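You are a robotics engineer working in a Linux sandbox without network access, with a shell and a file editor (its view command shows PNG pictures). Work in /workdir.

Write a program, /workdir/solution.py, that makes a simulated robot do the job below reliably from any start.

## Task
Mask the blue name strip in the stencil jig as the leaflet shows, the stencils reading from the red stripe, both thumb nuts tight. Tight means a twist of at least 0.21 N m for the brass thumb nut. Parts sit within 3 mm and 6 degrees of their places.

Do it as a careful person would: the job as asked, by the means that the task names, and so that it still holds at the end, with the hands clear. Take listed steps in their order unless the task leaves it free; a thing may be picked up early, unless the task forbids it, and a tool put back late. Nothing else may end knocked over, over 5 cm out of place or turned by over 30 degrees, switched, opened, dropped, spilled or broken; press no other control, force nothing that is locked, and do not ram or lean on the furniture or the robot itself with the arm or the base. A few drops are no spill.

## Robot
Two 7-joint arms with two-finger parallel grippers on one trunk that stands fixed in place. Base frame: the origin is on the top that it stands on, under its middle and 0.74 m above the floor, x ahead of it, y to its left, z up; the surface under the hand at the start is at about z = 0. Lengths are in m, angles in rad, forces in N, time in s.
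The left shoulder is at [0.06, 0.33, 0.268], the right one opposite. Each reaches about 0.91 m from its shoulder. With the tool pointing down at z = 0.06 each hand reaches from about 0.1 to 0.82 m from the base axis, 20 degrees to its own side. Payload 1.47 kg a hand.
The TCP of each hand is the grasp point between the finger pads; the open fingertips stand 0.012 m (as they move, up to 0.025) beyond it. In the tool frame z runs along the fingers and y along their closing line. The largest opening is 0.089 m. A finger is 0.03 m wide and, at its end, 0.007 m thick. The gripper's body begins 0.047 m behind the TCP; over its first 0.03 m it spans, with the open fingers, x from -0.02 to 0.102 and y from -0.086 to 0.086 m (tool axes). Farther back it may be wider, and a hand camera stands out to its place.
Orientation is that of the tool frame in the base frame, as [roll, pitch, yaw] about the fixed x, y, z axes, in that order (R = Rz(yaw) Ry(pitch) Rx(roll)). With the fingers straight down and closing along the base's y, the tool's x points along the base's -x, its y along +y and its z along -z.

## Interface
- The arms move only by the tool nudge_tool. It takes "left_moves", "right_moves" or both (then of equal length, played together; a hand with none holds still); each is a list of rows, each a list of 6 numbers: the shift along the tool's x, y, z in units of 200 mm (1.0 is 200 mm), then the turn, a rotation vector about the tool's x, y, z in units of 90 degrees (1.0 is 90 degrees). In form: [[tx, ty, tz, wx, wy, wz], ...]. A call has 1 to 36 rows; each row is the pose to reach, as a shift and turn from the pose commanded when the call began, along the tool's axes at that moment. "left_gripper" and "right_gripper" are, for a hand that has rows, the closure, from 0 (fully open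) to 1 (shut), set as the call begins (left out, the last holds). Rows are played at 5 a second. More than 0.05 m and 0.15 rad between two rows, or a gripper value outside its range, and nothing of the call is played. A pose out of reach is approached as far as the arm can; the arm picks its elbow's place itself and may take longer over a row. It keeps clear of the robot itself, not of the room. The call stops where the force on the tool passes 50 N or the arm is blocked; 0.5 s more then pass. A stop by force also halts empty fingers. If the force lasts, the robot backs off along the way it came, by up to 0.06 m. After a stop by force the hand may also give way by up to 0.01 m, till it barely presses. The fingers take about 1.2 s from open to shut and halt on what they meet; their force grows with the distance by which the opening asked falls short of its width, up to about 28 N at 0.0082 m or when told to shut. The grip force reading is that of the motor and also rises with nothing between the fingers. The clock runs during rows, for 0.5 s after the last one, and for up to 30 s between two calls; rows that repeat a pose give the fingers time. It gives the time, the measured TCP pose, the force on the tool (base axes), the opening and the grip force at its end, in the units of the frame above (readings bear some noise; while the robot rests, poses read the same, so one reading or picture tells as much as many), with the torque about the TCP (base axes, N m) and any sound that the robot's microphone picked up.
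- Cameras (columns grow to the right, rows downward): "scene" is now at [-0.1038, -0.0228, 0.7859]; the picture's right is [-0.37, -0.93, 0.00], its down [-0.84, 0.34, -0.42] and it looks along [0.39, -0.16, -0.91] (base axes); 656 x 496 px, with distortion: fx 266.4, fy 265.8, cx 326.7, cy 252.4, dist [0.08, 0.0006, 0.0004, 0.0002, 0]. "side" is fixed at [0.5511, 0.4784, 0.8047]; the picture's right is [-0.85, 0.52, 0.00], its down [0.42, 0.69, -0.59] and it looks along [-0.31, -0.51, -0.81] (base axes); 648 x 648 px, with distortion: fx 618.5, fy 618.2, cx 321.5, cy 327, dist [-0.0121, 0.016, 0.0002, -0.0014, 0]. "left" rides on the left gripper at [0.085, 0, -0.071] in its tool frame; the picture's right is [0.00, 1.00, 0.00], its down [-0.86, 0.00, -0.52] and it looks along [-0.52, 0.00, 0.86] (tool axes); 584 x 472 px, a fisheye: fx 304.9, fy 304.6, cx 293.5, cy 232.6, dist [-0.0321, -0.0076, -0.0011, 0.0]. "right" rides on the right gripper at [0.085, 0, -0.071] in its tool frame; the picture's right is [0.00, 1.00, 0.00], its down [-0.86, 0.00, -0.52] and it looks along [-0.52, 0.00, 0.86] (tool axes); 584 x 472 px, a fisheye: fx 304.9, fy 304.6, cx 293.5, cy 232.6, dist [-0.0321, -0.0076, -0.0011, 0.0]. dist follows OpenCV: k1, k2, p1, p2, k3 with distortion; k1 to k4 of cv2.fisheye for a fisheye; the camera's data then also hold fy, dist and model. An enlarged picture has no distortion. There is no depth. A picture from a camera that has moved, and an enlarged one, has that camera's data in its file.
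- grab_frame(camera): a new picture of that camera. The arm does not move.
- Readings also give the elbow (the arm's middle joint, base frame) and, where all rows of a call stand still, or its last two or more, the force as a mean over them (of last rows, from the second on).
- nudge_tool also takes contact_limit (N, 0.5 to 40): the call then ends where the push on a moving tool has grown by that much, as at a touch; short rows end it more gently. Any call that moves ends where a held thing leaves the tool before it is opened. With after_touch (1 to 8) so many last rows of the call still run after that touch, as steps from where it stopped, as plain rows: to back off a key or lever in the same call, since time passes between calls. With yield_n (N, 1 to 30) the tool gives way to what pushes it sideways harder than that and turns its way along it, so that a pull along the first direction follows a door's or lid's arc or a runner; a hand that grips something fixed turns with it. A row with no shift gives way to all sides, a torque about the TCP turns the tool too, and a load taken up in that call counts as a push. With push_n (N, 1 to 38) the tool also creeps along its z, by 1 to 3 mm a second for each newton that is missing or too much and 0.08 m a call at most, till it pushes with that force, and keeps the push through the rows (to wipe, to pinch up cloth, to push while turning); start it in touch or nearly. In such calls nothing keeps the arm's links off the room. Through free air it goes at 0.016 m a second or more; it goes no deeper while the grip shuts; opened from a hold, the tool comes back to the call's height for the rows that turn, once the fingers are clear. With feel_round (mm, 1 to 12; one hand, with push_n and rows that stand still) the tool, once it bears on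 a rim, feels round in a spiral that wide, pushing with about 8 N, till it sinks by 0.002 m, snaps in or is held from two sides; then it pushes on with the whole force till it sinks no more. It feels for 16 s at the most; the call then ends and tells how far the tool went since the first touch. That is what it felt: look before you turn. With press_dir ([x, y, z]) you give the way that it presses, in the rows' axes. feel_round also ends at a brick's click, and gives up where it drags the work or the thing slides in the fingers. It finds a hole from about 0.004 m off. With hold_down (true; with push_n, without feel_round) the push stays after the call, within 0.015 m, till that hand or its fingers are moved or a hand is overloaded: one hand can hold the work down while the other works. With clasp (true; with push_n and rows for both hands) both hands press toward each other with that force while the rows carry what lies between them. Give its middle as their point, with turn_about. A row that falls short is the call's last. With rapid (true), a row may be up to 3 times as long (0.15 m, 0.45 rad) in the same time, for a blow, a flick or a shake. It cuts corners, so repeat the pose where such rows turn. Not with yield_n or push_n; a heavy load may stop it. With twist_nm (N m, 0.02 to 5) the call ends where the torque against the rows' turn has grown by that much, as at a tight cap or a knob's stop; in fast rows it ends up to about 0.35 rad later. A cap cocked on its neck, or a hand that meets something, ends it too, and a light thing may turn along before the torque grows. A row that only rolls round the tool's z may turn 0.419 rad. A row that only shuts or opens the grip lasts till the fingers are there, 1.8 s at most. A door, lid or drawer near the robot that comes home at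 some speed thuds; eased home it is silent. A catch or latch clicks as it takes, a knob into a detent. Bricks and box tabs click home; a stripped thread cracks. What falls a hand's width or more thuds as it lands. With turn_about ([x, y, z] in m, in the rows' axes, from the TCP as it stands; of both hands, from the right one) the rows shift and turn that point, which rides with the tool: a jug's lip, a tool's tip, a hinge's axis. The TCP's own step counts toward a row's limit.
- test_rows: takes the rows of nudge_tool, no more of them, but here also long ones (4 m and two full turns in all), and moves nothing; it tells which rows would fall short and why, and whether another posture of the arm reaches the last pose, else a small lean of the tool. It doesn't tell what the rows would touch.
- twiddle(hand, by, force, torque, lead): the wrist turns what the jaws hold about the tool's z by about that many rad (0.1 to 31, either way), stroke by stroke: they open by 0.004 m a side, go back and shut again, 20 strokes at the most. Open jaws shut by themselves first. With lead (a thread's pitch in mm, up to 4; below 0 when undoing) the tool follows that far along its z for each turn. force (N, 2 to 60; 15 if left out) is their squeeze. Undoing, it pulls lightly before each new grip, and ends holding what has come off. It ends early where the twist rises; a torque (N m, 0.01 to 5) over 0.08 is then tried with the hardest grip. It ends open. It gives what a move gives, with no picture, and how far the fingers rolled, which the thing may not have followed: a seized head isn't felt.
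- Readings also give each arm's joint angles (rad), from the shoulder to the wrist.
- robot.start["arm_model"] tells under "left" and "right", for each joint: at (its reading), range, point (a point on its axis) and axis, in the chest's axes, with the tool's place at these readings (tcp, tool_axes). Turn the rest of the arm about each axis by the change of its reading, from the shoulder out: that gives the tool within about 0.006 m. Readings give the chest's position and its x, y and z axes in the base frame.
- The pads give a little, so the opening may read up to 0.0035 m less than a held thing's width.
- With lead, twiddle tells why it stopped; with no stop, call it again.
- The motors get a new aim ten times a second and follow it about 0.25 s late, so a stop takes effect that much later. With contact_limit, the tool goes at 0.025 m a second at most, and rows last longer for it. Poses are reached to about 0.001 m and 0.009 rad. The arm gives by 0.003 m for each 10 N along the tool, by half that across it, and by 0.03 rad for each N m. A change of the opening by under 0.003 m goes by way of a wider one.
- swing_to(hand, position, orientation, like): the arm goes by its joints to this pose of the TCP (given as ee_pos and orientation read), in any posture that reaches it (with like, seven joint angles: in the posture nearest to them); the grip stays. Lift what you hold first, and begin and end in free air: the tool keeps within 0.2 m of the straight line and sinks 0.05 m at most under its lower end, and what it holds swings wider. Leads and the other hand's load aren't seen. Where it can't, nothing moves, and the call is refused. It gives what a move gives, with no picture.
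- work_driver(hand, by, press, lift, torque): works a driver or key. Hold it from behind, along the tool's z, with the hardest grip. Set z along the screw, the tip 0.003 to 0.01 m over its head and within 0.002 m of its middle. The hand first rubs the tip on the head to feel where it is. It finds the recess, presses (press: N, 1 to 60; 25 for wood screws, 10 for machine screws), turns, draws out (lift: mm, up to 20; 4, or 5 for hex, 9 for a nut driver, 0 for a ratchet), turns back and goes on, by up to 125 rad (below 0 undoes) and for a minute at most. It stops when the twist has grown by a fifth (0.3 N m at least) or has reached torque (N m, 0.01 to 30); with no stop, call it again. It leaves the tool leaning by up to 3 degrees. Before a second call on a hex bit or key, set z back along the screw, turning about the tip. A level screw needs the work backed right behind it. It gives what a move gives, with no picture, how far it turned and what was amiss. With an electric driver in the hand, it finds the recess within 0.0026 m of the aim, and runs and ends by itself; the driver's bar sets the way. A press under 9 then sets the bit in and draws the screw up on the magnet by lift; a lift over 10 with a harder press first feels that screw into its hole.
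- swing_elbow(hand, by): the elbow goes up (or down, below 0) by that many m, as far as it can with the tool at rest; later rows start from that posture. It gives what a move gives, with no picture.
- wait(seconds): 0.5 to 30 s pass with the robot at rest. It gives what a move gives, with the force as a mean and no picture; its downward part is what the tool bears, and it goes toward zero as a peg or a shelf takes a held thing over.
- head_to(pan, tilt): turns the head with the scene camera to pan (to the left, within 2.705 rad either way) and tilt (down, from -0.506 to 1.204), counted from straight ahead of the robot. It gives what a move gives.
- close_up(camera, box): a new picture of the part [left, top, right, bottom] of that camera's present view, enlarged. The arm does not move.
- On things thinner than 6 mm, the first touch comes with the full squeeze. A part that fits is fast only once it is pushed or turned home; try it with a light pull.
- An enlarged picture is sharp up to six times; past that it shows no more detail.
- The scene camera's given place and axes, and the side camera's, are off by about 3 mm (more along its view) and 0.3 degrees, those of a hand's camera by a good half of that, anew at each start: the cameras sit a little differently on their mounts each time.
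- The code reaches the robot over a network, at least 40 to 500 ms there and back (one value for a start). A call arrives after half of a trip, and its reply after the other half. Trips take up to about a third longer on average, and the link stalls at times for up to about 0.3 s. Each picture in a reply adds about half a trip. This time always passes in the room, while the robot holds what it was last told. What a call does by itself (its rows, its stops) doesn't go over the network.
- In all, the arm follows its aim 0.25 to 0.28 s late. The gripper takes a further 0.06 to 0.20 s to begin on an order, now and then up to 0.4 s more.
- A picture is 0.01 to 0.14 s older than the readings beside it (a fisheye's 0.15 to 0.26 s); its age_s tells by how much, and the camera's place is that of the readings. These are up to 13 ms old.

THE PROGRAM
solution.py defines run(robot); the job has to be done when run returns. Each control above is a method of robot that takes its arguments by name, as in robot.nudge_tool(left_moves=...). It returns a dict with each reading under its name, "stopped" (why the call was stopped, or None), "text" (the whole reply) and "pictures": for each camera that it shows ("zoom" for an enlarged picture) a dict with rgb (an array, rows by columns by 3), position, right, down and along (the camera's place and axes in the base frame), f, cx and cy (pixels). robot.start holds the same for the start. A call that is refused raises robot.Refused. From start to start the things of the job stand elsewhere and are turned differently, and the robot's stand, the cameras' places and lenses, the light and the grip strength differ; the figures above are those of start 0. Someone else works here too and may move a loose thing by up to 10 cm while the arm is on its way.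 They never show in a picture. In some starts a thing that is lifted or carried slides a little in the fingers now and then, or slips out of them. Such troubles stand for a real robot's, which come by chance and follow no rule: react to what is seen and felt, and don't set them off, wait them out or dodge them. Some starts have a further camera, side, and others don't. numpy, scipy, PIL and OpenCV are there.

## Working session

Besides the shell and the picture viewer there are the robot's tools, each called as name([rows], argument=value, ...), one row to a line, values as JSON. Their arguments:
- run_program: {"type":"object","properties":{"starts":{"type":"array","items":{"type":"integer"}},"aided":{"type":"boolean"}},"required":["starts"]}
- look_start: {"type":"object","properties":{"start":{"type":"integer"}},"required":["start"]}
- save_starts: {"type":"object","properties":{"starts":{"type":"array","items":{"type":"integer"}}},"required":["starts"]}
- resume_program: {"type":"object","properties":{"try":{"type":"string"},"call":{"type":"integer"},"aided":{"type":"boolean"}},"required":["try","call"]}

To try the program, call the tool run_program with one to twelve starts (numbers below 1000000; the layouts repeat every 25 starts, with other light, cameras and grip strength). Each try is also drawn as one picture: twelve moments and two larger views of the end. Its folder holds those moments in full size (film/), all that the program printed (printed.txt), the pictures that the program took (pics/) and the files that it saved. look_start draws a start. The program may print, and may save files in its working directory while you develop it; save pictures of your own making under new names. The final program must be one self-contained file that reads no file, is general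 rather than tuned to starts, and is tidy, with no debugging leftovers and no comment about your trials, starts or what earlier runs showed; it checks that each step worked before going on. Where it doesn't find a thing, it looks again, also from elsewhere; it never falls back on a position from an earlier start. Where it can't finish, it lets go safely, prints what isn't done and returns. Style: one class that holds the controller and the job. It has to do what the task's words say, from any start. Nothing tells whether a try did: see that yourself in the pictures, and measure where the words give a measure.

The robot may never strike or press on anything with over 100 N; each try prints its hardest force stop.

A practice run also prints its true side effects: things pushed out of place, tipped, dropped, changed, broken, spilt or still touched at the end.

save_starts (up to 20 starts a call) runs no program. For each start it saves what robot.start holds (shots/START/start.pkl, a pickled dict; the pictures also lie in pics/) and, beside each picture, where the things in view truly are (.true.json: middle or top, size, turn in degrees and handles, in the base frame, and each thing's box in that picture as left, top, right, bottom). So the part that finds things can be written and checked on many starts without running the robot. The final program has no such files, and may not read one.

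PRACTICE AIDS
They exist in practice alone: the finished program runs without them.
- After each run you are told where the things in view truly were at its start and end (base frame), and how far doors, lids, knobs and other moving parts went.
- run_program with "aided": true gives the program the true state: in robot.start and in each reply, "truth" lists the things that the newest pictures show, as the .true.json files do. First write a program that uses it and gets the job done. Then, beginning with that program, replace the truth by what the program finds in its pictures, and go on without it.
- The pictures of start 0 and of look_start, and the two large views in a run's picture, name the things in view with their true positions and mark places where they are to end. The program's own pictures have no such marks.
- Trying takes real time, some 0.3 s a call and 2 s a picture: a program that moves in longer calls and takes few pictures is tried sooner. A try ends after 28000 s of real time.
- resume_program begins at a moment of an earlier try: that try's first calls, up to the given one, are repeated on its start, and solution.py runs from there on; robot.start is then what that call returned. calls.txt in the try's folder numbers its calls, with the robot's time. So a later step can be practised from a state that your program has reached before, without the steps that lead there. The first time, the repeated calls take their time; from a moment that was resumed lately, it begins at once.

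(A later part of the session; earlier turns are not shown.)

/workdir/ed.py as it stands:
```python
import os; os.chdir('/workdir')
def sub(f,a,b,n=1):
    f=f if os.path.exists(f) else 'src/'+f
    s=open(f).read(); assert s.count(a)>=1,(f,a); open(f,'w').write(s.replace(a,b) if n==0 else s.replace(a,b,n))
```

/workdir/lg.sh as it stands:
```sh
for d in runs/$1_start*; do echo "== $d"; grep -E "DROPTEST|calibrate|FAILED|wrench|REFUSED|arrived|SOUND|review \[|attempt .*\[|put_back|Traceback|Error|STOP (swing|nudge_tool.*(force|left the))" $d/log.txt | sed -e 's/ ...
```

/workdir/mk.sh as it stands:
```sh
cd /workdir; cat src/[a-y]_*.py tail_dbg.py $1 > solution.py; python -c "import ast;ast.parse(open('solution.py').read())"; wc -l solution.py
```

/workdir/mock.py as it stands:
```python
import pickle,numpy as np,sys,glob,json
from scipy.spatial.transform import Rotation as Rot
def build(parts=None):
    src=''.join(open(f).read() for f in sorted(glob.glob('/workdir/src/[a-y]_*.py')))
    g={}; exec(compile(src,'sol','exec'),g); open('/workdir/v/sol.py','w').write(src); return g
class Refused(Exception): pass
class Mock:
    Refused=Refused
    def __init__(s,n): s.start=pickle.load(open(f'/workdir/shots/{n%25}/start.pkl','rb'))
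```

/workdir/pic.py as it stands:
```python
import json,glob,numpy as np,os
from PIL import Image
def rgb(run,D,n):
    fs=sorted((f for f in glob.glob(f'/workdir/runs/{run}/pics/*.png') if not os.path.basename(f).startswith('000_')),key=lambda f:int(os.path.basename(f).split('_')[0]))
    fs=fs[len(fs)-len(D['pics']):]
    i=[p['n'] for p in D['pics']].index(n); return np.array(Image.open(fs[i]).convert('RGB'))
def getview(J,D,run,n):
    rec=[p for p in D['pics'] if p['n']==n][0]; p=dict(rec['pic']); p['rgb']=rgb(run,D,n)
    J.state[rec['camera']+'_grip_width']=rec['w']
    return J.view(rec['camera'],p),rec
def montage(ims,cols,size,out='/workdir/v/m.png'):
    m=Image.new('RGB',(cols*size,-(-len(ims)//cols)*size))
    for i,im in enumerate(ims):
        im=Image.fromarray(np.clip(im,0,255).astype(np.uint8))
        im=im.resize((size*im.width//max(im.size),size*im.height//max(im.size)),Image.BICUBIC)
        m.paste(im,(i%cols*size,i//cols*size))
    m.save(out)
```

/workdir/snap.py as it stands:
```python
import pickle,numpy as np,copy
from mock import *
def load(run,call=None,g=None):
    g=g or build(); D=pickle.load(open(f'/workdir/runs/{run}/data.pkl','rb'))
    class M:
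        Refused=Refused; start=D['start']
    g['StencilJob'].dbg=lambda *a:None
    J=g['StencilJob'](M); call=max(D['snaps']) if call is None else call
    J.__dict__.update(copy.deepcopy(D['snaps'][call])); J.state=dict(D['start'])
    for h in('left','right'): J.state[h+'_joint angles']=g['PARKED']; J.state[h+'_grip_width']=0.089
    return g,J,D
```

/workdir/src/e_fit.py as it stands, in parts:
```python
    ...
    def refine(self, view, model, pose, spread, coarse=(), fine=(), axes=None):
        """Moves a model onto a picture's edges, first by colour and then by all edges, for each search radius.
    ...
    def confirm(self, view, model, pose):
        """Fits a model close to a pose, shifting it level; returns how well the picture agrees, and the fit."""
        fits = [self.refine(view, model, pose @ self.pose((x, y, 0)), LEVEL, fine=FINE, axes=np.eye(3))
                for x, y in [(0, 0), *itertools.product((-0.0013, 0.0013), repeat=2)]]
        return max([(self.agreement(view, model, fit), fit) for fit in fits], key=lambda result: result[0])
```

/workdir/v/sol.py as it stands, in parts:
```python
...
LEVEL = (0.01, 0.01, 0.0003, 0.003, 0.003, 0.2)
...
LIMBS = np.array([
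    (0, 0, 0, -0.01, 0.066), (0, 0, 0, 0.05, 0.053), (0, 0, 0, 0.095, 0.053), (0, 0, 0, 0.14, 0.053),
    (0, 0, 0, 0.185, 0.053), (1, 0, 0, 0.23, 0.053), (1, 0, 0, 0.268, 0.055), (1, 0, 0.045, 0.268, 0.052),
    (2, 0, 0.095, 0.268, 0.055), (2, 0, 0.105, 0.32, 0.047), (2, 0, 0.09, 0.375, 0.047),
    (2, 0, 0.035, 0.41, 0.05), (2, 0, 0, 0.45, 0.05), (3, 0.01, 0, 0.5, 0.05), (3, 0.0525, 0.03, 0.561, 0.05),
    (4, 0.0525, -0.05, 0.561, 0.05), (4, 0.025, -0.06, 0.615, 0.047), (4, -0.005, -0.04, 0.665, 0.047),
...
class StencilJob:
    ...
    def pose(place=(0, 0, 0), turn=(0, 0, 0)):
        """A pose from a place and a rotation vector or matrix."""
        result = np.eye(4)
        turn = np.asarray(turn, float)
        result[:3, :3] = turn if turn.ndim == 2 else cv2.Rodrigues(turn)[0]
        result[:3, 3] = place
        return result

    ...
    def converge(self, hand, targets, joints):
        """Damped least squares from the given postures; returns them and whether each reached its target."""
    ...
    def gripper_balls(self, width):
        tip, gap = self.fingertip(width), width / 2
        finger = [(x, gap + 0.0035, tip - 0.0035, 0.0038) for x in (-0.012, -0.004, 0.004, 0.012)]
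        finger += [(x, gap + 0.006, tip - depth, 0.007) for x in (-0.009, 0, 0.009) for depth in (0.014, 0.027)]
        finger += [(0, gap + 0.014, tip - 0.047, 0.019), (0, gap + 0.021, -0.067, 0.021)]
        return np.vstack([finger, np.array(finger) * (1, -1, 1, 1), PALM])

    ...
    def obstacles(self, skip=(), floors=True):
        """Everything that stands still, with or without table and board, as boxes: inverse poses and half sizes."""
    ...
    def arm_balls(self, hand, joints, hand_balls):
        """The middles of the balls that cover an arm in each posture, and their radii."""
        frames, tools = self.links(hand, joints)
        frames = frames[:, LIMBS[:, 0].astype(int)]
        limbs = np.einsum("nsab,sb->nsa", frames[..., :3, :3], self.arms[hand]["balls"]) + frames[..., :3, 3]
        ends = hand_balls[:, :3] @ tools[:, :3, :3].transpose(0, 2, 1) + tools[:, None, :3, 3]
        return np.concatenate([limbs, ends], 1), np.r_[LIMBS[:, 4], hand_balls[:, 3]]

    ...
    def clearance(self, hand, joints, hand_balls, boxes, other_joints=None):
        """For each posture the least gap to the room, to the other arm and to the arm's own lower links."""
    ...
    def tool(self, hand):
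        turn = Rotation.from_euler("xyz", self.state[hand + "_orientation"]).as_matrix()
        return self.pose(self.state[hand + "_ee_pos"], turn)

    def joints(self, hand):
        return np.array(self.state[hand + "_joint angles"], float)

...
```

run_program(starts=[13,700014,800016,42,18,900020,999024,17,10,12], aided=true)

```text
start 13: the program ran to its end; ended at 1079 s after 511 calls; force stops 0; side effects: none; picture: runs/031_start13/film.png
truly, at the start (base frame, m): blue name strip middle [0.168, -0.026, 0.019], turned -118.0 degrees; arrow stencil middle [0.044, 0.213, 0.01], turned 175.0 degrees; one stencil middle [0.428, 0.221, 0.019], turned 101.0 degrees; zero stencil middle [0.325, 0.301, 0.019], turned -80.0 degrees; zero stencil middle [0.283, 0.211, 0.019], turned 57.0 degrees; letter stencil middle [0.175, 0.147, 0.019], turned -4.0 degrees; star stencil middle [0.431, 0.097, 0.019], turned 12.0 degrees; black clamp frame middle [0.338, -0.451, 0.016], turned -12.0 degrees; brass thumb nut middle [0.457, -0.292, 0.018], turned -67.0 degrees; brass thumb nut middle [0.141, -0.27, 0.015], turned -85.0 degrees; stencil leaflet middle [0.586, -0.06, 0.142], turned -90.0 degrees; stencil work board middle [0.422, -0.06, 0.009], turned -90.0 degrees; stencil jig middle [0.322, -0.06, 0.036], turned -90.0 degrees
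truly, at the end (base frame, m): blue name strip middle [0.321, -0.06, 0.031], turned -90.0 degrees; arrow stencil middle [0.322, 0.04, 0.033], turned -90.0 degrees; one stencil middle [0.322, 0.0, 0.033], turned -90.0 degrees; zero stencil middle [0.322, -0.079, 0.033], turned -90.0 degrees; zero stencil middle [0.321, -0.039, 0.033], turned 90.0 degrees; letter stencil middle [0.321, -0.119, 0.033], turned -90.0 degrees; star stencil middle [0.321, -0.159, 0.033], turned -90.0 degrees; black clamp frame middle [0.322, -0.06, 0.048], turned 90.0 degrees; brass thumb nut middle [0.322, 0.086, 0.062], turned -96.0 degrees; brass thumb nut middle [0.322, -0.206, 0.062], turned -6.0 degrees
seated 10 t 1079 calls 511

start 700014: the program ran to its end; ended at 1264 s after 533 calls; force stops 0; side effects: none; picture: runs/031_start700014/film.png
truly, at the start (base frame, m): blue name strip middle [0.216, -0.086, 0.019], turned 95.0 degrees; arrow stencil middle [0.144, 0.201, 0.01], turned -127.0 degrees; one stencil middle [0.197, 0.108, 0.015], turned -78.0 degrees; zero stencil middle [0.536, 0.166, 0.019], turned -44.0 degrees; zero stencil middle [0.356, 0.214, 0.019], turned -131.0 degrees; letter stencil middle [0.403, 0.337, 0.01], turned 39.0 degrees; star stencil middle [0.436, 0.161, 0.019], turned -107.0 degrees; black clamp frame middle [0.417, -0.46, 0.019], turned 25.0 degrees; brass thumb nut middle [0.221, -0.304, 0.018], turned -13.0 degrees; brass thumb nut middle [0.484, -0.148, 0.018], turned -123.0 degrees; stencil jig middle [0.372, -0.11, 0.036], turned -90.0 degrees; stencil leaflet middle [0.636, -0.11, 0.142], turned -90.0 degrees; stencil work board middle [0.472, -0.11, 0.009], turned -90.0 degrees
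truly, at the end (base frame, m): blue name strip middle [0.371, -0.11, 0.031], turned 90.0 degrees; arrow stencil middle [0.371, -0.01, 0.033], turned -90.0 degrees; one stencil middle [0.371, -0.05, 0.033], turned -90.0 degrees; zero stencil middle [0.371, -0.13, 0.033], turned -90.0 degrees; zero stencil middle [0.371, -0.09, 0.033], turned -90.0 degrees; letter stencil middle [0.371, -0.171, 0.033], turned -90.0 degrees; star stencil middle [0.371, -0.21, 0.033], turned -90.0 degrees; black clamp frame middle [0.372, -0.109, 0.048], turned 90.0 degrees; brass thumb nut middle [0.372, 0.036, 0.062], turned 54.0 degrees; brass thumb nut middle [0.372, -0.256, 0.062], turned 26.0 degrees
seated 10 t 1264 calls 533

start 800016: the program ran to its end; ended at 1085 s after 523 calls; force stops 0; side effects: none; picture: runs/031_start800016/film.png
truly, at the start (base frame, m): blue name strip middle [0.185, 0.054, 0.016], turned -111.0 degrees; arrow stencil middle [0.325, 0.268, 0.019], turned 86.0 degrees; one stencil middle [0.404, 0.342, 0.019], turned -61.0 degrees; zero stencil middle [0.07, 0.172, 0.01], turned 144.0 degrees; zero stencil middle [0.315, 0.336, 0.019], turned -48.0 degrees; letter stencil middle [0.47, 0.125, 0.019], turned 100.0 degrees; star stencil middle [0.531, 0.343, 0.019], turned 81.0 degrees; black clamp frame middle [0.417, -0.354, 0.022], turned -174.0 degrees; brass thumb nut middle [0.092, -0.206, 0.009], turned 27.0 degrees; brass thumb nut middle [0.284, -0.199, 0.018], turned -157.0 degrees; stencil leaflet middle [0.636, -0.01, 0.142], turned -90.0 degrees; stencil work board middle [0.472, -0.01, 0.009], turned -90.0 degrees; stencil jig middle [0.372, -0.01, 0.036], turned -90.0 degrees
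truly, at the end (base frame, m): blue name strip middle [0.372, -0.009, 0.031], turned -90.0 degrees; arrow stencil middle [0.371, 0.09, 0.033], turned -90.0 degrees; one stencil middle [0.371, 0.05, 0.033], turned -90.0 degrees; zero stencil middle [0.371, -0.029, 0.033], turned 90.0 degrees; zero stencil middle [0.371, 0.01, 0.033], turned -90.0 degrees; letter stencil middle [0.371, -0.069, 0.033], turned -90.0 degrees; star stencil middle [0.371, -0.11, 0.033], turned -90.0 degrees; black clamp frame middle [0.373, -0.01, 0.048], turned -90.0 degrees; brass thumb nut middle [0.372, -0.156, 0.062], turned 55.0 degrees; brass thumb nut middle [0.372, 0.136, 0.062], turned -95.0 degrees
seated 10 t 1085 calls 523

start 42: the program ran to its end; ended at 1491 s after 806 calls; force stops 0; side effects: none; picture: runs/031_start42/film.png
truly, at the start (base frame, m): blue name strip middle [0.23, -0.234, 0.019], turned 108.0 degrees; arrow stencil middle [0.351, 0.055, 0.015], turned -138.0 degrees; one stencil middle [0.203, 0.048, 0.015], turned -89.0 degrees; zero stencil middle [0.524, -0.054, 0.019], turned 45.0 degrees; zero stencil middle [0.045, -0.148, 0.01], turned 79.0 degrees; letter stencil middle [0.495, -0.28, 0.019], turned -21.0 degrees; star stencil middle [0.461, 0.038, 0.019], turned -104.0 degrees; black clamp frame middle [0.277, -0.617, 0.022], turned -3.0 degrees; brass thumb nut middle [0.209, -0.409, 0.018], turned 75.0 degrees; brass thumb nut middle [0.268, -0.426, 0.018], turned -64.0 degrees; stencil jig middle [0.372, -0.31, 0.036], turned -90.0 degrees; stencil work board middle [0.472, -0.31, 0.009], turned -90.0 degrees; stencil leaflet middle [0.636, -0.31, 0.142], turned -90.0 degrees
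truly, at the end (base frame, m): blue name strip middle [0.372, -0.31, 0.031], turned -90.0 degrees; arrow stencil middle [0.372, -0.21, 0.033], turned -90.0 degrees; one stencil middle [0.372, -0.25, 0.033], turned -90.0 degrees; zero stencil middle [0.372, -0.29, 0.033], turned -90.0 degrees; zero stencil middle [0.372, -0.329, 0.033], turned -90.0 degrees; letter stencil middle [0.371, -0.369, 0.033], turned -90.0 degrees; star stencil middle [0.372, -0.409, 0.033], turned -90.0 degrees; black clamp frame middle [0.372, -0.31, 0.048], turned -90.0 degrees; brass thumb nut middle [0.373, -0.164, 0.062], turned 143.0 degrees; brass thumb nut middle [0.369, -0.596, 0.018], turned -126.0 degrees
Not done: the nut is not in its place.
seated 9 t 1491 calls 806

start 18: the program ran to its end; ended at 1341 s after 706 calls; force stops 0; side effects: none; picture: runs/031_start18/film.png
truly, at the start (base frame, m): blue name strip middle [0.177, 0.057, 0.016], turned -58.0 degrees; arrow stencil middle [0.477, -0.074, 0.019], turned -175.0 degrees; one stencil middle [0.216, 0.322, 0.019], turned 175.0 degrees; zero stencil middle [0.482, 0.064, 0.019], turned 152.0 degrees; zero stencil middle [0.345, 0.213, 0.019], turned -52.0 degrees; letter stencil middle [0.468, 0.375, 0.015], turned -62.0 degrees; star stencil middle [0.3, 0.32, 0.019], turned -34.0 degrees; black clamp frame middle [0.459, -0.381, 0.017], turned -164.0 degrees; brass thumb nut middle [0.132, -0.136, 0.009], turned 53.0 degrees; brass thumb nut middle [0.212, -0.192, 0.018], turned -176.0 degrees; stencil leaflet middle [0.636, -0.01, 0.142], turned -90.0 degrees; stencil work board middle [0.472, -0.01, 0.009], turned -90.0 degrees; stencil jig middle [0.372, -0.01, 0.036], turned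 -90.0 degrees
truly, at the end (base frame, m): blue name strip middle [0.371, -0.009, 0.031], turned -90.0 degrees; arrow stencil middle [0.371, 0.091, 0.033], turned -90.0 degrees; one stencil middle [0.371, 0.051, 0.033], turned -90.0 degrees; zero stencil middle [0.37, 0.01, 0.033], turned 90.0 degrees; zero stencil middle [0.371, -0.03, 0.033], turned -90.0 degrees; letter stencil middle [0.371, -0.07, 0.033], turned -90.0 degrees; star stencil middle [0.37, -0.11, 0.033], turned -90.0 degrees; black clamp frame middle [0.372, -0.01, 0.048], turned 90.0 degrees; brass thumb nut middle [0.372, -0.155, 0.062], turned 25.0 degrees; brass thumb nut middle [0.371, 0.137, 0.062], turned 175.0 degrees
seated 10 t 1341 calls 706

start 900020: the program ran to its end; ended at 1097 s after 527 calls; force stops 1, the hardest at 50 N; side effects: none; picture: runs/031_start900020/film.png
truly, at the start (base frame, m): blue name strip middle [0.178, -0.093, 0.019], turned 98.0 degrees; arrow stencil middle [0.418, 0.286, 0.01], turned 28.0 degrees; one stencil middle [0.271, 0.071, 0.019], turned 3.0 degrees; zero stencil middle [0.134, 0.155, 0.014], turned 25.0 degrees; zero stencil middle [0.361, 0.072, 0.019], turned 34.0 degrees; letter stencil middle [0.482, 0.119, 0.019], turned 49.0 degrees; star stencil middle [0.353, 0.174, 0.019], turned -144.0 degrees; black clamp frame middle [0.224, -0.478, 0.022], turned -172.0 degrees; brass thumb nut middle [0.328, -0.366, 0.018], turned -16.0 degrees; brass thumb nut middle [0.424, -0.29, 0.018], turned 47.0 degrees; stencil leaflet middle [0.586, -0.16, 0.142], turned -90.0 degrees; stencil work board middle [0.422, -0.16, 0.009], turned -90.0 degrees; stencil jig middle [0.322, -0.16, 0.036], turned -90.0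 degrees
truly, at the end (base frame, m): blue name strip middle [0.322, -0.159, 0.031], turned 90.0 degrees; arrow stencil middle [0.323, -0.059, 0.033], turned -90.0 degrees; one stencil middle [0.322, -0.099, 0.033], turned -90.0 degrees; zero stencil middle [0.323, -0.18, 0.033], turned 90.0 degrees; zero stencil middle [0.322, -0.139, 0.033], turned 90.0 degrees; letter stencil middle [0.322, -0.22, 0.033], turned -90.0 degrees; star stencil middle [0.322, -0.26, 0.033], turned -90.0 degrees; black clamp frame middle [0.323, -0.159, 0.048], turned -90.0 degrees; brass thumb nut middle [0.322, -0.014, 0.062], turned 143.0 degrees; brass thumb nut middle [0.322, -0.306, 0.062], turned -125.0 degrees
seated 10 t 1097 calls 527

start 999024: the program ran to its end; ended at 1066 s after 472 calls; force stops 0; side effects: none; picture: runs/031_start999024/film.png
truly, at the start (base frame, m): blue name strip middle [0.202, -0.16, 0.019], turned -90.0 degrees; arrow stencil middle [0.201, 0.082, 0.019], turned -142.0 degrees; one stencil middle [0.093, -0.037, 0.01], turned 171.0 degrees; zero stencil middle [0.406, 0.072, 0.019], turned -61.0 degrees; zero stencil middle [0.178, 0.211, 0.015], turned -102.0 degrees; letter stencil middle [0.343, 0.279, 0.01], turned -159.0 degrees; star stencil middle [0.047, 0.178, 0.01], turned 137.0 degrees; black clamp frame middle [0.269, -0.463, 0.02], turned 14.0 degrees; brass thumb nut middle [0.053, -0.189, 0.009], turned -89.0 degrees; brass thumb nut middle [0.114, -0.23, 0.009], turned 175.0 degrees; stencil jig middle [0.322, -0.16, 0.036], turned -90.0 degrees; stencil work board middle [0.422, -0.16, 0.009], turned -90.0 degrees; stencil leaflet middle [0.586, -0.16, 0.142], turned -90.0 degrees
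truly, at the end (base frame, m): blue name strip middle [0.322, -0.159, 0.031], turned 90.0 degrees; arrow stencil middle [0.321, -0.059, 0.033], turned -90.0 degrees; one stencil middle [0.321, -0.099, 0.033], turned -90.0 degrees; zero stencil middle [0.321, -0.139, 0.033], turned 90.0 degrees; zero stencil middle [0.322, -0.18, 0.033], turned 90.0 degrees; letter stencil middle [0.321, -0.22, 0.033], turned -90.0 degrees; star stencil middle [0.321, -0.26, 0.033], turned -90.0 degrees; black clamp frame middle [0.322, -0.159, 0.048], turned 90.0 degrees; brass thumb nut middle [0.323, -0.013, 0.062], turned 173.0 degrees; brass thumb nut middle [0.322, -0.305, 0.062], turned 55.0 degrees
seated 10 t 1066 calls 472

start 17: the program ran to its end; ended at 1018 s after 449 calls; force stops 0; side effects: none; picture: runs/031_start17/film.png
truly, at the start (base frame, m): blue name strip middle [0.23, -0.234, 0.019], turned 108.0 degrees; arrow stencil middle [0.351, 0.056, 0.015], turned -138.0 degrees; one stencil middle [0.203, 0.048, 0.015], turned -89.0 degrees; zero stencil middle [0.524, -0.054, 0.019], turned 45.0 degrees; zero stencil middle [0.045, -0.148, 0.01], turned 79.0 degrees; letter stencil middle [0.495, -0.28, 0.019], turned -21.0 degrees; star stencil middle [0.461, 0.038, 0.019], turned -104.0 degrees; black clamp frame middle [0.277, -0.617, 0.022], turned -3.0 degrees; brass thumb nut middle [0.209, -0.409, 0.018], turned 75.0 degrees; brass thumb nut middle [0.268, -0.426, 0.018], turned -64.0 degrees; stencil jig middle [0.372, -0.31, 0.036], turned -90.0 degrees; stencil work board middle [0.472, -0.31, 0.009], turned -90.0 degrees; stencil leaflet middle [0.636, -0.31, 0.142], turned -90.0 degrees
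truly, at the end (base frame, m): blue name strip middle [0.371, -0.309, 0.031], turned 90.0 degrees; arrow stencil middle [0.371, -0.209, 0.033], turned -90.0 degrees; one stencil middle [0.371, -0.249, 0.033], turned -90.0 degrees; zero stencil middle [0.371, -0.29, 0.033], turned 90.0 degrees; zero stencil middle [0.371, -0.33, 0.033], turned 90.0 degrees; letter stencil middle [0.371, -0.37, 0.033], turned -90.0 degrees; star stencil middle [0.371, -0.409, 0.033], turned -90.0 degrees; black clamp frame middle [0.372, -0.31, 0.048], turned 90.0 degrees; brass thumb nut middle [0.372, -0.456, 0.062], turned 113.0 degrees; brass thumb nut middle [0.373, -0.164, 0.062], turned -95.0 degrees
seated 10 t 1018 calls 449

start 10: the program ran to its end; ended at 997 s after 534 calls; force stops 1, the hardest at 50 N; side effects: none; picture: runs/031_start10/film.png
truly, at the start (base frame, m): blue name strip middle [0.268, -0.013, 0.019], turned 93.0 degrees; arrow stencil middle [0.332, 0.371, 0.015], turned 67.0 degrees; one stencil middle [0.177, -0.063, 0.01], turned 138.0 degrees; zero stencil middle [0.355, 0.221, 0.019], turned -58.0 degrees; zero stencil middle [0.544, 0.27, 0.019], turned -34.0 degrees; letter stencil middle [0.473, 0.188, 0.019], turned -54.0 degrees; star stencil middle [0.27, 0.267, 0.019], turned 179.0 degrees; black clamp frame middle [0.392, -0.325, 0.022], turned 0.0 degrees; brass thumb nut middle [0.362, -0.244, 0.018], turned 97.0 degrees; brass thumb nut middle [0.502, -0.154, 0.018], turned 113.0 degrees; stencil jig middle [0.372, -0.01, 0.036], turned -90.0 degrees; stencil work board middle [0.472, -0.01, 0.009], turned -90.0 degrees; stencil leaflet middle [0.636, -0.01, 0.142], turned -90.0 degrees
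truly, at the end (base frame, m): blue name strip middle [0.372, -0.009, 0.031], turned 90.0 degrees; arrow stencil middle [0.373, 0.09, 0.033], turned -90.0 degrees; one stencil middle [0.372, 0.051, 0.033], turned -90.0 degrees; zero stencil middle [0.373, 0.011, 0.033], turned -90.0 degrees; zero stencil middle [0.372, -0.03, 0.033], turned 90.0 degrees; letter stencil middle [0.372, -0.07, 0.033], turned -90.0 degrees; star stencil middle [0.373, -0.109, 0.033], turned -90.0 degrees; black clamp frame middle [0.373, -0.01, 0.048], turned 90.0 degrees; brass thumb nut middle [0.409, -0.278, 0.018], turned -89.0 degrees; brass thumb nut middle [0.373, 0.137, 0.062], turned 83.0 degrees
Not done: the nut is not in its place.
seated 9 t 997 calls 534

start 12: the program ran to its end; ended at 1297 s after 658 calls; force stops 0; side effects: none; picture: runs/031_start12/film.png
truly, at the start (base frame, m): blue name strip middle [0.233, 0.117, 0.019], turned -74.0 degrees; arrow stencil middle [0.226, 0.458, 0.01], turned 22.0 degrees; one stencil middle [0.487, 0.404, 0.015], turned 0.0 degrees; zero stencil middle [0.41, 0.328, 0.019], turned -45.0 degrees; zero stencil middle [0.217, 0.328, 0.019], turned 144.0 degrees; letter stencil middle [0.412, 0.427, 0.015], turned 106.0 degrees; star stencil middle [0.335, 0.426, 0.015], turned -169.0 degrees; black clamp frame middle [0.353, -0.337, 0.016], turned -14.0 degrees; brass thumb nut middle [0.486, -0.074, 0.018], turned 42.0 degrees; brass thumb nut middle [0.265, -0.052, 0.018], turned -47.0 degrees; stencil leaflet middle [0.636, 0.04, 0.142], turned -90.0 degrees; stencil work board middle [0.472, 0.04, 0.009], turned -90.0 degrees; stencil jig middle [0.372, 0.04, 0.036], turned -90.0 degrees
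truly, at the end (base frame, m): blue name strip middle [0.371, 0.04, 0.031], turned -90.0 degrees; arrow stencil middle [0.371, 0.14, 0.033], turned -90.0 degrees; one stencil middle [0.371, 0.101, 0.033], turned -90.0 degrees; zero stencil middle [0.371, 0.061, 0.033], turned -90.0 degrees; zero stencil middle [0.371, 0.021, 0.033], turned 90.0 degrees; letter stencil middle [0.371, -0.02, 0.033], turned -90.0 degrees; star stencil middle [0.371, -0.059, 0.033], turned -90.0 degrees; black clamp frame middle [0.371, 0.041, 0.048], turned -90.0 degrees; brass thumb nut middle [0.372, -0.106, 0.062], turned -66.0 degrees; brass thumb nut middle [0.372, 0.186, 0.062], turned -62.0 degrees
seated 10 t 1297 calls 658
```

```bash
cd /workdir; sh lg.sh 031 | grep -v -E "calibrate|wrench|^.* attempt [a-z]* \[\[" | cut -c1-130 | awk '/^==/{print;n=0;next} {n++; if(n<=22 || /detours/) print}'
```

```text
== runs/031_start10
  #129 STOP swing_to : the held thing left the tool
#129 t208 travel FAILED
#129 t208 bring FAILED
#150 t239 DROPTEST zero 0.59 [-103.6    4.    91. ]
#198 t313 DROPTEST zero 0.64 [21.2  0.3 85.3]
#360 t698 DROPTEST nut 0.81 [162.4  -0.9  92.6]
  #380 STOP nudge_tool : the held thing left the tool
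#382 t738 grasp FAILED
  #396 STOP nudge_tool : the force on the tool passed its limit at 50 N (the readings are from after the
#398 t765 grasp FAILED
#412 t789 arrived short [-1.  1.  6. -2. -3. -2.] ['stops so far: 1, the hardest at 50 N']
#414 t793 arrived short [-0. -2. -5. -0.  2.  4.] ['stops so far: 1, the hardest at 50 N']
#414 t793 grasp FAILED
#428 t815 arrived short [ 0.  2.  6. -6.  4. -1.] ['stops so far: 1, the hardest at 50 N']
#430 t819 arrived short [ 0. -3. -6.  2.  1. -0.] ['stops so far: 1, the hardest at 50 N']
#430 t819 grasp FAILED
#449 t855 arrived short [-1.  1.  6. -2. -9. -2.] ['stops so far: 1, the hardest at 50 N']
#451 t858 arrived short [-1. -0. -5. -2.  7. -1.] ['stops so far: 1, the hardest at 50 N']
#451 t858 grasp FAILED
#465 t882 arrived short [ 0.  0.  5.  1.  7. -3.] ['stops so far: 1, the hardest at 50 N']
#467 t886 arrived short [ 0. -0. -5. -0. -7.  7.] ['stops so far: 1, the hardest at 50 N']
#467 t886 grasp FAILED
  detours 18 low shows: 0.66 nut;0.67 nut;0.68 frame;0.68 nut; low held: 0.74;0.75; retries: 1
== runs/031_start12
#65 t100 DROPTEST strip 0.64 [-32.1 -47.5  95.6]
#88 t138 grasp FAILED
  #104 STOP nudge_tool : the held thing left the tool
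#104 t162 lift FAILED
#145 t234 arrived short [-3.  3. -3. -3.  5.  2.] []
#190 t298 insert FAILED
#200 t311 put_back 
#243 t382 DROPTEST arrow 0.89 [-99.7   0.3  73.8]
#277 t430 grasp FAILED
#297 t459 DROPTEST one 0.42 [-237.1  136.5   68.1]
#442 t680 DROPTEST frame 0.53 [186.7  33.9 108.5]
#498 t756 DROPTEST nut 0.77 [-90.6  41.9  91.4]
#586 t1040 grasp FAILED
  detours 12 low shows: 0.09 one;0.42 star;0.46 star;0.67 strip; low held: 0.74;0.76; retries: 10
== runs/031_start13
  #100 STOP swing_to : the held thing left the tool
#100 t167 travel FAILED
#100 t167 bring FAILED
#206 t333 grasp FAILED
#297 t465 DROPTEST nut 0.91 [-118.3   27.2   94.8]
#306 t477 inspect FAILED
#373 t716 arrived short [ 0.  0. 12.  2.  4.  1.] []
#375 t718 grasp FAILED
#389 t740 grasp FAILED
#403 t761 grasp FAILED
#416 t784 arrived short [ 0. -1. 13.  2.  3.  3.] []
#418 t786 grasp FAILED
  #434 STOP nudge_tool : the held thing left the tool
#436 t818 grasp FAILED
  #457 STOP swing_to : the held thing left the tool
#457 t860 travel FAILED
#457 t860 bring FAILED
  detours 14 low shows: 0.69 frame;0.69 nut;0.69 nut;0.70 frame; low held: 0.77;0.78; retries: 1
== runs/031_start17
#92 t163 DROPTEST arrow 0.74 [-99.6   0.2  81.1]
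#240 t403 DROPTEST letter 0.48 [20.5 67.3 74.4]
#332 t544 DROPTEST nut 0.74 [-39.9   1.7  99.2]
  detours 6 low shows: 0.60 nut;0.66 nut;0.69 nut;0.70 frame; low held: 0.76;0.76; retries: 6
== runs/031_start18
#54 t85 grasp FAILED
#137 t203 DROPTEST zero 0.48 [-130.2    0.4   96.7]
#173 t259 grasp FAILED
#189 t279 grasp FAILED
#217 t320 grasp FAILED
#257 t382 grasp FAILED
#311 t462 DROPTEST zero 0.58 [-234.6   50.6   48. ]
  #349 STOP swing_to : the held thing left the tool
#349 t517 travel FAILED
#349 t517 bring FAILED
#468 t703 DROPTEST frame 0.57 [ 90.6  41.9 151.4]
#492 t731 lift FAILED
  #493 STOP swing_to : the held thing left the tool
#493 t732 travel FAILED
#580 t861 DROPTEST nut 0.96 [-133.1    0.3   97.9]
#643 t1103 bring FAILED
  #644 STOP swing_to : the held thing left the tool
#644 t1104 travel FAILED
  detours 10 low shows: 0.27 strip;0.34 zero;0.36 None;0.37 None; low held: 0.75;0.76; retries: 6
== runs/031_start42
#90 t161 DROPTEST strip 0.83 [-20.1 -12.1  93.8]
#116 t205 arrived short [ -0.  -1. -48.   2. -11.   0.] []
#133 t234 DROPTEST arrow 0.42 [-98.1   0.4  96.5]
#190 t326 grasp FAILED
#218 t375 DROPTEST one 0.71 [-112.    12.5   99.8]
#342 t592 arrived short [-0.  0.  5.  4.  0.  2.] []
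#344 t595 arrived short [ 1. -1. -4.  2. -0. -2.] []
#459 t783 DROPTEST frame 0.44 [179.5 -14.  107.4]
#499 t853 DROPTEST nut 0.40 [ 61.6 -35.5  94.9]
#585 t1157 grasp FAILED
#629 t1225 arrived short [ 1.  0.  4. -4. -3. -1.] []
#631 t1229 arrived short [-1.  1. -4.  5.  6.  3.] []
#631 t1229 grasp FAILED
#658 t1270 arrived short [-0.  0.  4.  0. -2. -3.] []
#660 t1274 arrived short [ 1. -1. -5. -2.  2.  2.] []
#660 t1274 grasp FAILED
#689 t1316 grasp FAILED
  #717 STOP nudge_tool : the held thing left the tool
#718 t1357 lift FAILED
#747 t1402 grasp FAILED
#774 t1442 arrived short [-0. -1.  5.  3. -8. -1.] []
#776 t1446 arrived short [ 1.  1. -5. -1.  7.  1.] []
  detours 30 low shows: 0.50 nut;0.61 nut;0.70 strip;0.72 frame; low held: 0.71;0.73; retries: 1
== runs/031_start700014
#94 t181 DROPTEST arrow 0.51 [-101.6    0.1   93.2]
#115 t216 DROPTEST arrow 0.61 [-99.7  -1.1  73.9]
#149 t270 grasp FAILED
#257 t460 arrived short [-1.  1.  5.  0.  3.  1.] []
#259 t464 arrived short [ 2. -0. -4.  2. -2. -1.] []
#330 t591 DROPTEST nut 0.63 [-82.5  52.8  84.9]
  #416 STOP nudge_tool : the held thing left the tool
#418 t915 grasp FAILED
#484 t1037 arrived short [-1.  0. -8.  0. -1.  4.] []
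  detours 12 low shows: 0.09 one;0.69 frame;0.69 nut;0.70 nut; low held: 0.69;0.71; retries: 2
== runs/031_start800016
#54 t84 grasp FAILED
#120 t187 DROPTEST one 0.42 [-59.4   0.4  97.3]
#192 t294 DROPTEST zero 0.85 [  5.1 -16.9  85.9]
  #285 STOP nudge_tool : the held thing left the tool
#285 t437 lift FAILED
#314 t474 DROPTEST frame 0.98 [  4.4   2.1 110.2]
#460 t843 DROPTEST nut 0.56 [172.9 -51.6  84.1]
  detours 3 low shows: 0.06 strip;0.67 nut;0.73 frame;0.73 frame; low held: 0.71;0.75; retries: 1
== runs/031_start900020
#61 t101 DROPTEST strip 0.97 [-1.1 -4.8 91. ]
#204 t320 arrived short [-1.  1.  5.  3.  1.  4.] []
#206 t323 arrived short [ 2. -0. -4.  0. -2. -8.] []
#223 t349 DROPTEST star 0.89 [51.7 40.8 74.3]
  REFUSED swing_to it found no way there; nothing moved
  #245 STOP swing_to : the force on the tool passed its limit at 50 N (the readings are from after the stop); t
#248 t392 DROPTEST None 0.57 [ 23.5 158.3  14.8]
#258 t405 put_back 
#389 t593 DROPTEST nut 0.65 [-56.4  62.   86.7]
#449 t826 grasp FAILED
  #467 STOP swing_to : the held thing left the tool
  #467 SOUND thud
#467 t855 travel FAILED
#467 t855 bring FAILED
  detours 10 low shows: 0.69 nut;0.69 nut;0.72 frame;0.72 nut; low held: 0.29;0.69; retries: 3
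== runs/031_start999024
#61 t103 grasp FAILED
#102 t173 DROPTEST strip 0.99 [-0.2 -1.1 90.3]
#206 t352 DROPTEST zero 0.52 [-116.9   53.9   80.4]
#228 t385 DROPTEST zero 0.46 [-73.3  36.6  80.5]
#420 t838 DROPTEST nut 0.52 [ -88.1 -149.7   54.4]
  detours 5 low shows: 0.14 strip;0.68 nut;0.69 frame;0.71 nut; low held: 0.78;0.80; retries: 1
```

```bash
cd /workdir; sed -n '/^#360/,/^#432/p' runs/031_start10/log.txt | cut -c1-150; sed -n '372,400p' runs/031_start10/calls.txt | cut -c1-170
```

```text
#360 t698 DROPTEST nut 0.81 [162.4  -0.9  92.6]
#360 t698 attempt nut [[0.372, -0.174, 0.0]]
#365 t703 scan left known 10 doubtful []
#365 t703 survey nut:0.77/0.95
#365 t703 plan nut right DETOUR 5.91 [ 382.3 -207.    17.6]
#374 t723 seen nut 0.84 0.94 err [ 1.9 -0.9 -0.2] brass tilt 179/180
#374 t723 plan nut right DETOUR 5.51 [ 383.9 -207.9   17.8]
#378 t730 shows nut 0.83 [ 0.2  0.2 -0.2 51.8]
  #380 STOP nudge_tool stopped in row 1 (right hand): the held thing left the tool; the commanded pose is now the measured one
#382 t738 grasp FAILED
#382 t738 attempt nut [[0.384, -0.208, 0.018]]
#387 t743 scan right known 10 doubtful []
#387 t743 survey nut:0.79/0.88
#387 t743 plan nut right DETOUR 6.46 [ 380.7 -203.2   18.1]
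#390 t750 seen nut 0.83 0.93 err [-0.4 -1.6 -0.4] brass tilt 180/180
#390 t750 plan nut right DETOUR 5.88 [ 379.6 -203.6   17.6]
#394 t757 shows nut 0.84 [-0.6  0.8 -0.5  6.3]
  #396 STOP nudge_tool stopped in row 2 (right hand): the force on the tool passed its limit at 50 N (the readings are from after the
#398 t765 grasp FAILED
#398 t765 attempt nut [[0.38, -0.204, 0.018]]
#403 t770 scan right known 10 doubtful []
#403 t770 survey nut:0.81/0.89
#403 t770 plan nut right DETOUR 7.45 [ 382.4 -196.8   18.1]
#406 t776 seen nut 0.83 0.92 err [ 0.4 -0.6 -0.4] brass tilt 180/180
#406 t776 plan nut right DETOUR 7.3 [ 382.4 -196.6   17.6]
#410 t784 shows nut 0.81 [ 0.   1.2 -0.5  7.2]
#412 t789 arrived short [-1.  1.  6. -2. -3. -2.] ['stops so far: 1, the hardest at 50 N']
#414 t793 arrived short [-0. -2. -5. -0.  2.  4.] ['stops so far: 1, the hardest at 50 N']
#414 t793 grasp FAILED
#414 t793 attempt nut [[0.382, -0.197, 0.018]]
#419 t798 scan right known 10 doubtful []
#419 t798 survey nut:0.79/0.87
#419 t798 plan nut right DETOUR 7.67 [ 382.6 -195.8   18.2]
#422 t804 seen nut 0.84 0.94 err [ 0.1 -2.4 -0.4] brass tilt 180/180
#422 t804 plan nut right DETOUR 7.42 [ 382.1 -196.4   17.6]
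#426 t810 shows nut 0.84 [-0.1  0.5 -0.2  1.5]
#428 t815 arrived short [ 0.  2.  6. -6.  4. -1.] ['stops so far: 1, the hardest at 50 N']
#430 t819 arrived short [ 0. -3. -6.  2.  1. -0.] ['stops so far: 1, the hardest at 50 N']
#430 t819 grasp FAILED
#430 t819 attempt nut [[0.382, -0.196, 0.018]]
#435 t824 scan right known 10 doubtful []
#435 t824 survey nut:0.80/0.89
#435 t824 plan nut left DETOUR 10.21 [ 384.6 -195.    18.2]
#440 t838 swing POSTURE left [-0.77, 0.0, 0.0, 1.2, 0.0, 1.94, -0.46] got [-1.12, 0.0, 0.34, 1.2, -0.0, 1.94, -0.46]
#440 t838 swing POSTURE left [-0.77, 0.0, 0.0, 1.2, 0.0, 1.94, -0.46] got [-1.12, 0.0, 0.34, 1.2, -0.0, 1.94, -0.46]
#443 t842 seen nut 0.82 0.96 err [ 0.4 -0.7 -0.4] brass tilt 179/180
#443 t842 plan nut left DETOUR 9.68 [ 384.4 -194.7   17.6]
#447 t850 shows nut 0.76 [  0.1   0.5  -0.5 -12.1]
#449 t855 arrived short [-1.  1.  6. -2. -9. -2.] ['stops so far: 1, the hardest at 50 N']
#451 t858 arrived short [-1. -0. -5. -2.  7. -1.] ['stops so far: 1, the hardest at 50 N']
#451 t858 grasp FAILED
#451 t858 attempt nut [[0.384, -0.195, 0.018]]
#456 t863 scan left known 10 doubtful []
#456 t863 survey nut:0.74/0.87
#456 t863 plan nut left DETOUR 10.47 [ 384.8 -194.8   17.9]
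#459 t870 seen nut 0.71 0.92 err [ 0.5 -0.8 -0.1] brass tilt 178/180
#459 t870 plan nut left DETOUR 10.09 [ 385.5 -194.8   17.9]
#463 t877 shows nut 0.68 [-0.  -0.1  0.1  5.3]
#465 t882 arrived short [ 0.  0.  5.  1.  7. -3.] ['stops so far: 1, the hardest at 50 N']
#467 t886 arrived short [ 0. -0. -5. -0. -7.  7.] ['stops so far: 1, the hardest at 50 N']
#467 t886 grasp FAILED
#467 t886 attempt nut [[0.385, -0.195, 0.018]]
#472 t890 scan left known 10 doubtful []
#472 t890 survey nut:0.77/0.91
#472 t890 plan nut right DETOUR 10.45 [ 385.6 -195.4   18.1]
#479 t907 seen nut 0.79 0.90 err [ 0.8 -0.7  0.3] brass tilt 177/180
#479 t907 plan nut right DETOUR 9.79 [ 385.8 -194.7   18.3]
#483 t914 shows nut 0.66 [-0.2  0.2  0.3 -7.3]
#486 t920 lifted [-0.8, -0.3, -0.7] 28.0
#489 t924 held 0.75 n18 [ 0.2 -0.  -0. ] [  2.8 -33.4  -0.1] err [-0.  -0.9  0.4] brass tilt 178/177 w 0.0289
#491 t930 lowered 1.1 [-0.6 -0.7  0.3] [-2.  0.  0.]
#495 t934 attempt nut ok
#495 t934 plan nut right DETOUR 5.31 [ 433.1 -260.7   18.2]
#498 t939 seen nut 0.85 0.93 err [ 1.  -0.8 -0.4] brass tilt 179/180
#498 t939 plan nut right DETOUR 5.73 [ 434.  -260.8   17.6]
#502 t946 shows nut 0.81 [ 0.2  1.3 -0.8  1.4]
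#506 t956 grasp FAILED
#506 t956 attempt nut [[0.434, -0.261, 0.018]]
#511 t960 scan right known 10 doubtful []
#511 t960 survey nut:0.79/0.88
#511 t960 plan nut right DETOUR 5.7 [ 428.9 -262.3   18.3]
#514 t966 seen nut 0.85 0.97 err [ 1.2  0.6 -0.1] brass tilt 178/180
#514 t966 plan nut right DETOUR 5.11 [ 429.2 -260.4   17.9]
#518 t974 shows nut 0.85 [ 0.5 -1.1 -0.3 -8.9]
#521 t980 lifted [0.1, -0.2, -0.5] 28.3
  REFUSED swing_to it found no way there; nothing moved
#523 t981 travel FAILED
#523 t981 bring FAILED
  #525 STOP swing_to stopped (right hand): the held thing left the tool; the commanded pose is now the measured one
#525 t983 travel FAILED
#525 t983 bring FAILED
#525 t983 put_back 
#525 t983 attempt nut [[0.431, -0.247, 0.0]]
#530 t988 scan right known 10 doubtful []
#530 t988 survey nut:0.85/0.90
372 722.1 s swing_to
373 723.0 s swing_to
374 723.4 s close_up
375 726.9 s nudge_tool
376 727.7 s nudge_tool
377 729.9 s nudge_tool
378 730.3 s close_up
379 733.2 s nudge_tool
380 734.8 s nudge_tool
381 736.6 s nudge_tool
382 738.0 s nudge_tool
383 739.2 s swing_to
384 740.9 s swing_to
385 742.8 s nudge_tool
386 743.2 s grab_frame
387 744.2 s close_up
388 747.4 s swing_to
389 749.7 s swing_to
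390 750.1 s close_up
391 753.6 s nudge_tool
392 754.8 s nudge_tool
393 757.0 s nudge_tool
394 757.4 s close_up
395 760.4 s nudge_tool
396 762.1 s nudge_tool
397 763.9 s nudge_tool
398 765.3 s nudge_tool
399 766.5 s swing_to
400 768.6 s swing_to
```

```bash
cd /workdir; sed -n '/^#36[0-9]/,/^#470/p' runs/031_start13/log.txt | grep -v -E "scan|survey|attempt" | cut -c1-130 | head -50; cat > t29.py <<'E'
import sys
from snap import *
from pic import *
np.set_printoptions(precision=1,suppress=True,linewidth=200)
run=sys.argv[1]; ims=[]
for n in map(int,sys.argv[2:]):
    g,J,D=load(run,n); h=[h for h in('left','right') if any(p['n']==n and p['camera']==h for p in D['pics'])][0]
    part=[e for e in D['ev'] if D['pics'][e[1]]['n']==n][0][2]
    s=D['snaps'][n+1]; tool=s['aim'][h]; rel=np.linalg.inv(tool)@part['pose']
    print(n,h,'tool z',tool[:3,2]*100,'y',tool[:3,1]*100,'part in tool',rel[:3,3]*1000,'axis in tool',rel[:3,2]*100,'tool place',tool[:3,3]*1000)
    ims.append(rgb(run,D,n))
montage(ims,len(ims),1200//max(4,len(ims)))
E

```

```text
#361 t698 wrench [0, 0.31, 0.27, 0.12, 0.09, 0.12, 0.31, 0.23, 0.15, 0.1, 0.16, 0.38, 0.14, 0.15, 0.06, 0.12, 0.3, 0.26]
#365 t701 shows nut 0.72 [  0.8  -0.1   0.3 154.2]
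#365 t701 plan nut right DETOUR 11.89 [ 140.9 -270.8   14.3]
#368 t706 seen nut 0.87 0.97 err [ 0.4 -0.5 -0.7] brass tilt 90/90
#368 t706 plan nut right DETOUR 11.76 [ 141.4 -270.5   14.3]
#372 t713 shows nut 0.88 [ 0.8 -1.2 -0.2 -0.1]
#373 t716 arrived short [ 0.  0. 12.  2.  4.  1.] []
#375 t718 grasp FAILED
#380 t723 plan nut right DETOUR 11.7 [ 141.1 -271.    14.4]
#383 t730 seen nut 0.85 0.92 err [ 0.2 -1.2 -0.6] brass tilt 91/90
#383 t730 plan nut right DETOUR 11.51 [ 141.2 -271.2   14.4]
#387 t737 shows nut 0.82 [ 0.2 -1.8 -3.1  0.3]
#389 t740 grasp FAILED
#394 t745 plan nut right DETOUR 13.19 [ 141.2 -271.2   14.4]
#397 t751 seen nut 0.85 0.92 err [-0.5 -1.1 -0.6] brass tilt 91/90
#397 t751 plan nut right DETOUR 13.02 [ 140.5 -271.1   14.4]
#401 t758 shows nut 0.83 [ 0.1 -1.7 -3.7  0.2]
#403 t761 grasp FAILED
#408 t766 plan nut right DETOUR 13.92 [ 141.  -271.1   14.4]
#411 t774 seen nut 0.88 0.98 err [-1.   0.1 -0.8] brass tilt 90/90
#411 t774 plan nut right DETOUR 13.49 [ 140.  -269.9   14.2]
#415 t781 shows nut 0.85 [ 0.3 -1.4  0.1  0.2]
#416 t784 arrived short [ 0. -1. 13.  2.  3.  3.] []
#418 t786 grasp FAILED
#423 t792 plan nut right DETOUR 14.92 [ 140.8 -271.1   14.3]
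#426 t798 seen nut 0.85 0.97 err [ 0.4 -0.5 -0.5] brass tilt 90/90
#426 t798 plan nut right DETOUR 13.47 [ 141.4 -270.5   14.5]
#432 t809 shows nut 0.84 [ 1.3 -1.2  0.1 -0.1]
  #434 STOP nudge_tool stopped in row 2 (right hand): the held thing left the tool; the commanded pose is now the measured one
#436 t818 grasp FAILED
#441 t824 plan nut left DETOUR 3.63 [  80.6 -233.4   14.3]
#448 t842 seen nut 0.76 0.88 err [ 0.8  0.2 -0.5] brass tilt 89/90
#448 t842 plan nut left DETOUR 3.24 [  80.8 -232.8   14.5]
#452 t849 shows nut 0.74 [-0.   0.  -0.1  0.1]
#455 t856 lifted [-0.2, -0.3, -1.0] 27.2
  #457 STOP swing_to stopped (left hand): the held thing left the tool; the commanded pose is now the measured one
#457 t860 travel FAILED
#457 t860 bring FAILED
#462 t865 plan nut left direct 0.11 [ 195.3 -214.9   18. ]
#465 t869 seen nut 0.70 0.94 err [-0.   0.4 -0.5] brass tilt 0/0
#465 t869 plan nut left direct 0.03 [ 195.  -214.6   17.5]
#469 t875 shows nut 0.71 [ 0.6 -0.3  0.1 -1.1]
#472 t881 lifted [-0.5, 0.2, -0.5] 27.5
#476 t885 held 0.78 n18 [-0.2 -0.2  0. ] [  5.3  27.  -10.5] err [-0.3 -0.4 -0.7] brass tilt 1/0 w 0.0288
#478 t891 lowered 0.1 [-0.5  0.  -0.4] [ 0.  1. -1.]
#479 t955 twiddle 4.1 [ 0.  -1.2 -0.3] [-3.  1.  2.]
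#480 t1016 twiddle 2.0 [-0.1  0.2 -0.1] [ 0.  3. -1.]
  #481 STOP twiddle the twist at the wrist rose to the torque asked for
#481 t1042 twiddle 1.4 [ 0.2 -0.4  0.4] [ 1. -2. -3.]
#501 t1064 wrench [0, 0.33, 0.33, 0.2, 0.12, -0.02, 0.26, 0.29, 0.21, 0.08, -0.09, 0.3, 0.2, 0.2, 0.06, 0.03, 0.36, 0.3]
```

```bash
cd /workdir; python t29.py 031_start13 372 415 432 452; python t29.py 031_start10 378 394 410 502 518 >v/o.txt; cat v/o.txt;  python t29.py 031_start13 372 415 432 452 >/dev/null; sed -n '/^#4[34][0-9]/p' runs/031_start13/log.txt | head -5 | cut -c1-100
```

```text
372 right tool z [  4.7 -56.6 -82.3] y [99.7  8.2  0. ] part in tool [ 0.2  0.2 40.6] axis in tool [   0.1 -100.    -0.2] tool place [ 139.3 -247.7   47.8]
415 right tool z [  4.5 -56.  -82.7] y [-99.6  -8.5   0.3] part in tool [ 0.5 -1.5 42. ] axis in tool [ -0.3 100.    0.2] tool place [ 136.6 -246.1   48.6]
432 right tool z [-56.3  -4.5 -82.5] y [-7.9 99.7  0. ] part in tool [ 0.   0.  28.7] axis in tool [82.6  0.  56.3] tool place [ 157.6 -269.2   38.1]
452 left tool z [-51.1 -59.4 -62.2] y [-75.8  65.3   0. ] part in tool [ 0.   0.  28.7] axis in tool [-60.9  -0.  -79.3] tool place [  95.4 -215.8   32.3]
378 right tool z [-39.2  40.6 -82.5] y [-70.2 -71.2  -1.7] part in tool [ 0.  -0.  28.7] axis in tool [56.6 -0.  82.4] tool place [ 395.1 -219.6   41.4]
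394 right tool z [  3.3  56.4 -82.5] y [-99.8   6.2   0.3] part in tool [ 0.   0.  28.7] axis in tool [56.3  0.  82.6] tool place [ 378.7 -219.7   41.2]
410 right tool z [-21.6  52.2 -82.5] y [-92.2 -38.8  -0.4] part in tool [ 0.  -0.  28.7] axis in tool [57.1 -0.  82.1] tool place [ 388.6 -211.5   41.3]
502 right tool z [-56.5   0.3 -82.5] y [  -1.1 -100.     0.4] part in tool [-0.   0.  28.7] axis in tool [57.2 -0.  82. ] tool place [ 450.1 -260.9   41.3]
518 right tool z [-19.1 -53.2 -82.5] y [ 94.2 -33.6  -0.1] part in tool [ 0.   0.  24.7] axis in tool [59.  -0.  80.7] tool place [ 433.9 -247.2   38.3]
#432 t809 shows nut 0.84 [ 1.3 -1.2  0.1 -0.1]
#436 t818 grasp FAILED
#436 t818 attempt nut [[0.141, -0.27, 0.014]]
#441 t824 scan right known 10 doubtful []
#441 t824 survey nut:0.84/0.80
```

View /workdir/v/m.png

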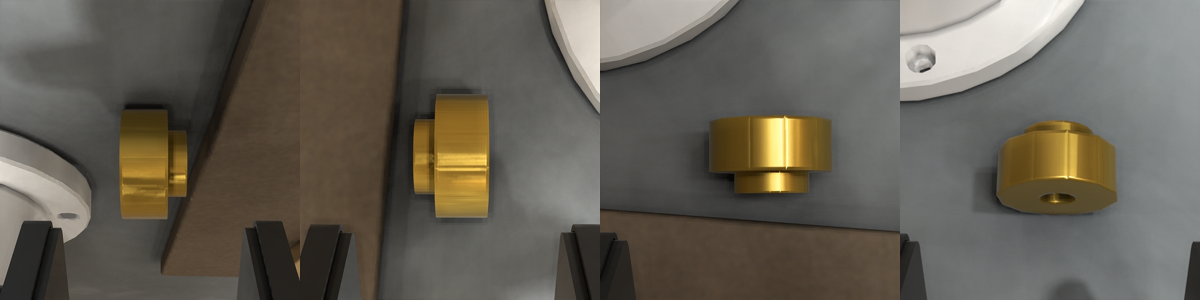

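```bash
cd /workdir; python - <<'E'
from ed import sub
sub('e_fit.py','self.refine(view, model, pose @ self.pose((x, y, 0)), LEVEL','self.refine(view, model, self.pose((x, y, 0)) @ pose, LEVEL')
E
cat > x5.py <<'E'

RESUME=('031_start13',372)
def main(J):
    h='right'; r=J.robot.test_rows(right_moves=[[0,0,0.04*k,0,0,0] for k in range(1,6)])
    print({k:v for k,v in r.items() if k not in('truth','pictures')}); print(J.joints(h),J.arms[h]['range'].tolist())
    q=J.joints(h)
    for d in (0,0.01,0.02,0.028,0.04):
        qq,ok=J.converge(h,(J.aim[h]@J.pose((0,0,d)))[None],q[None]); 
        c,rad=J.arm_balls(h,qq,J.gripper_balls(0.035)); link=np.r_[LIMBS[:,0],np.full(len(c[0])-len(LIMBS),8)]
        D=np.linalg.norm(c[0][link>=4][:,None]-c[0][link<=1],axis=2)-rad[link>=4][:,None]-rad[link<=1]; i,j=np.unravel_index(D.argmin(),D.shape)
        print(d,np.round(qq,2),ok,round(D.min()*1000),link[link>=4][i],j,round(float(J.clearance(h,qq,J.gripper_balls(0.035),J.obstacles(J.loose))[0])*1000,1))
E
sh mk.sh x5.py
```

```text
1619 solution.py
```

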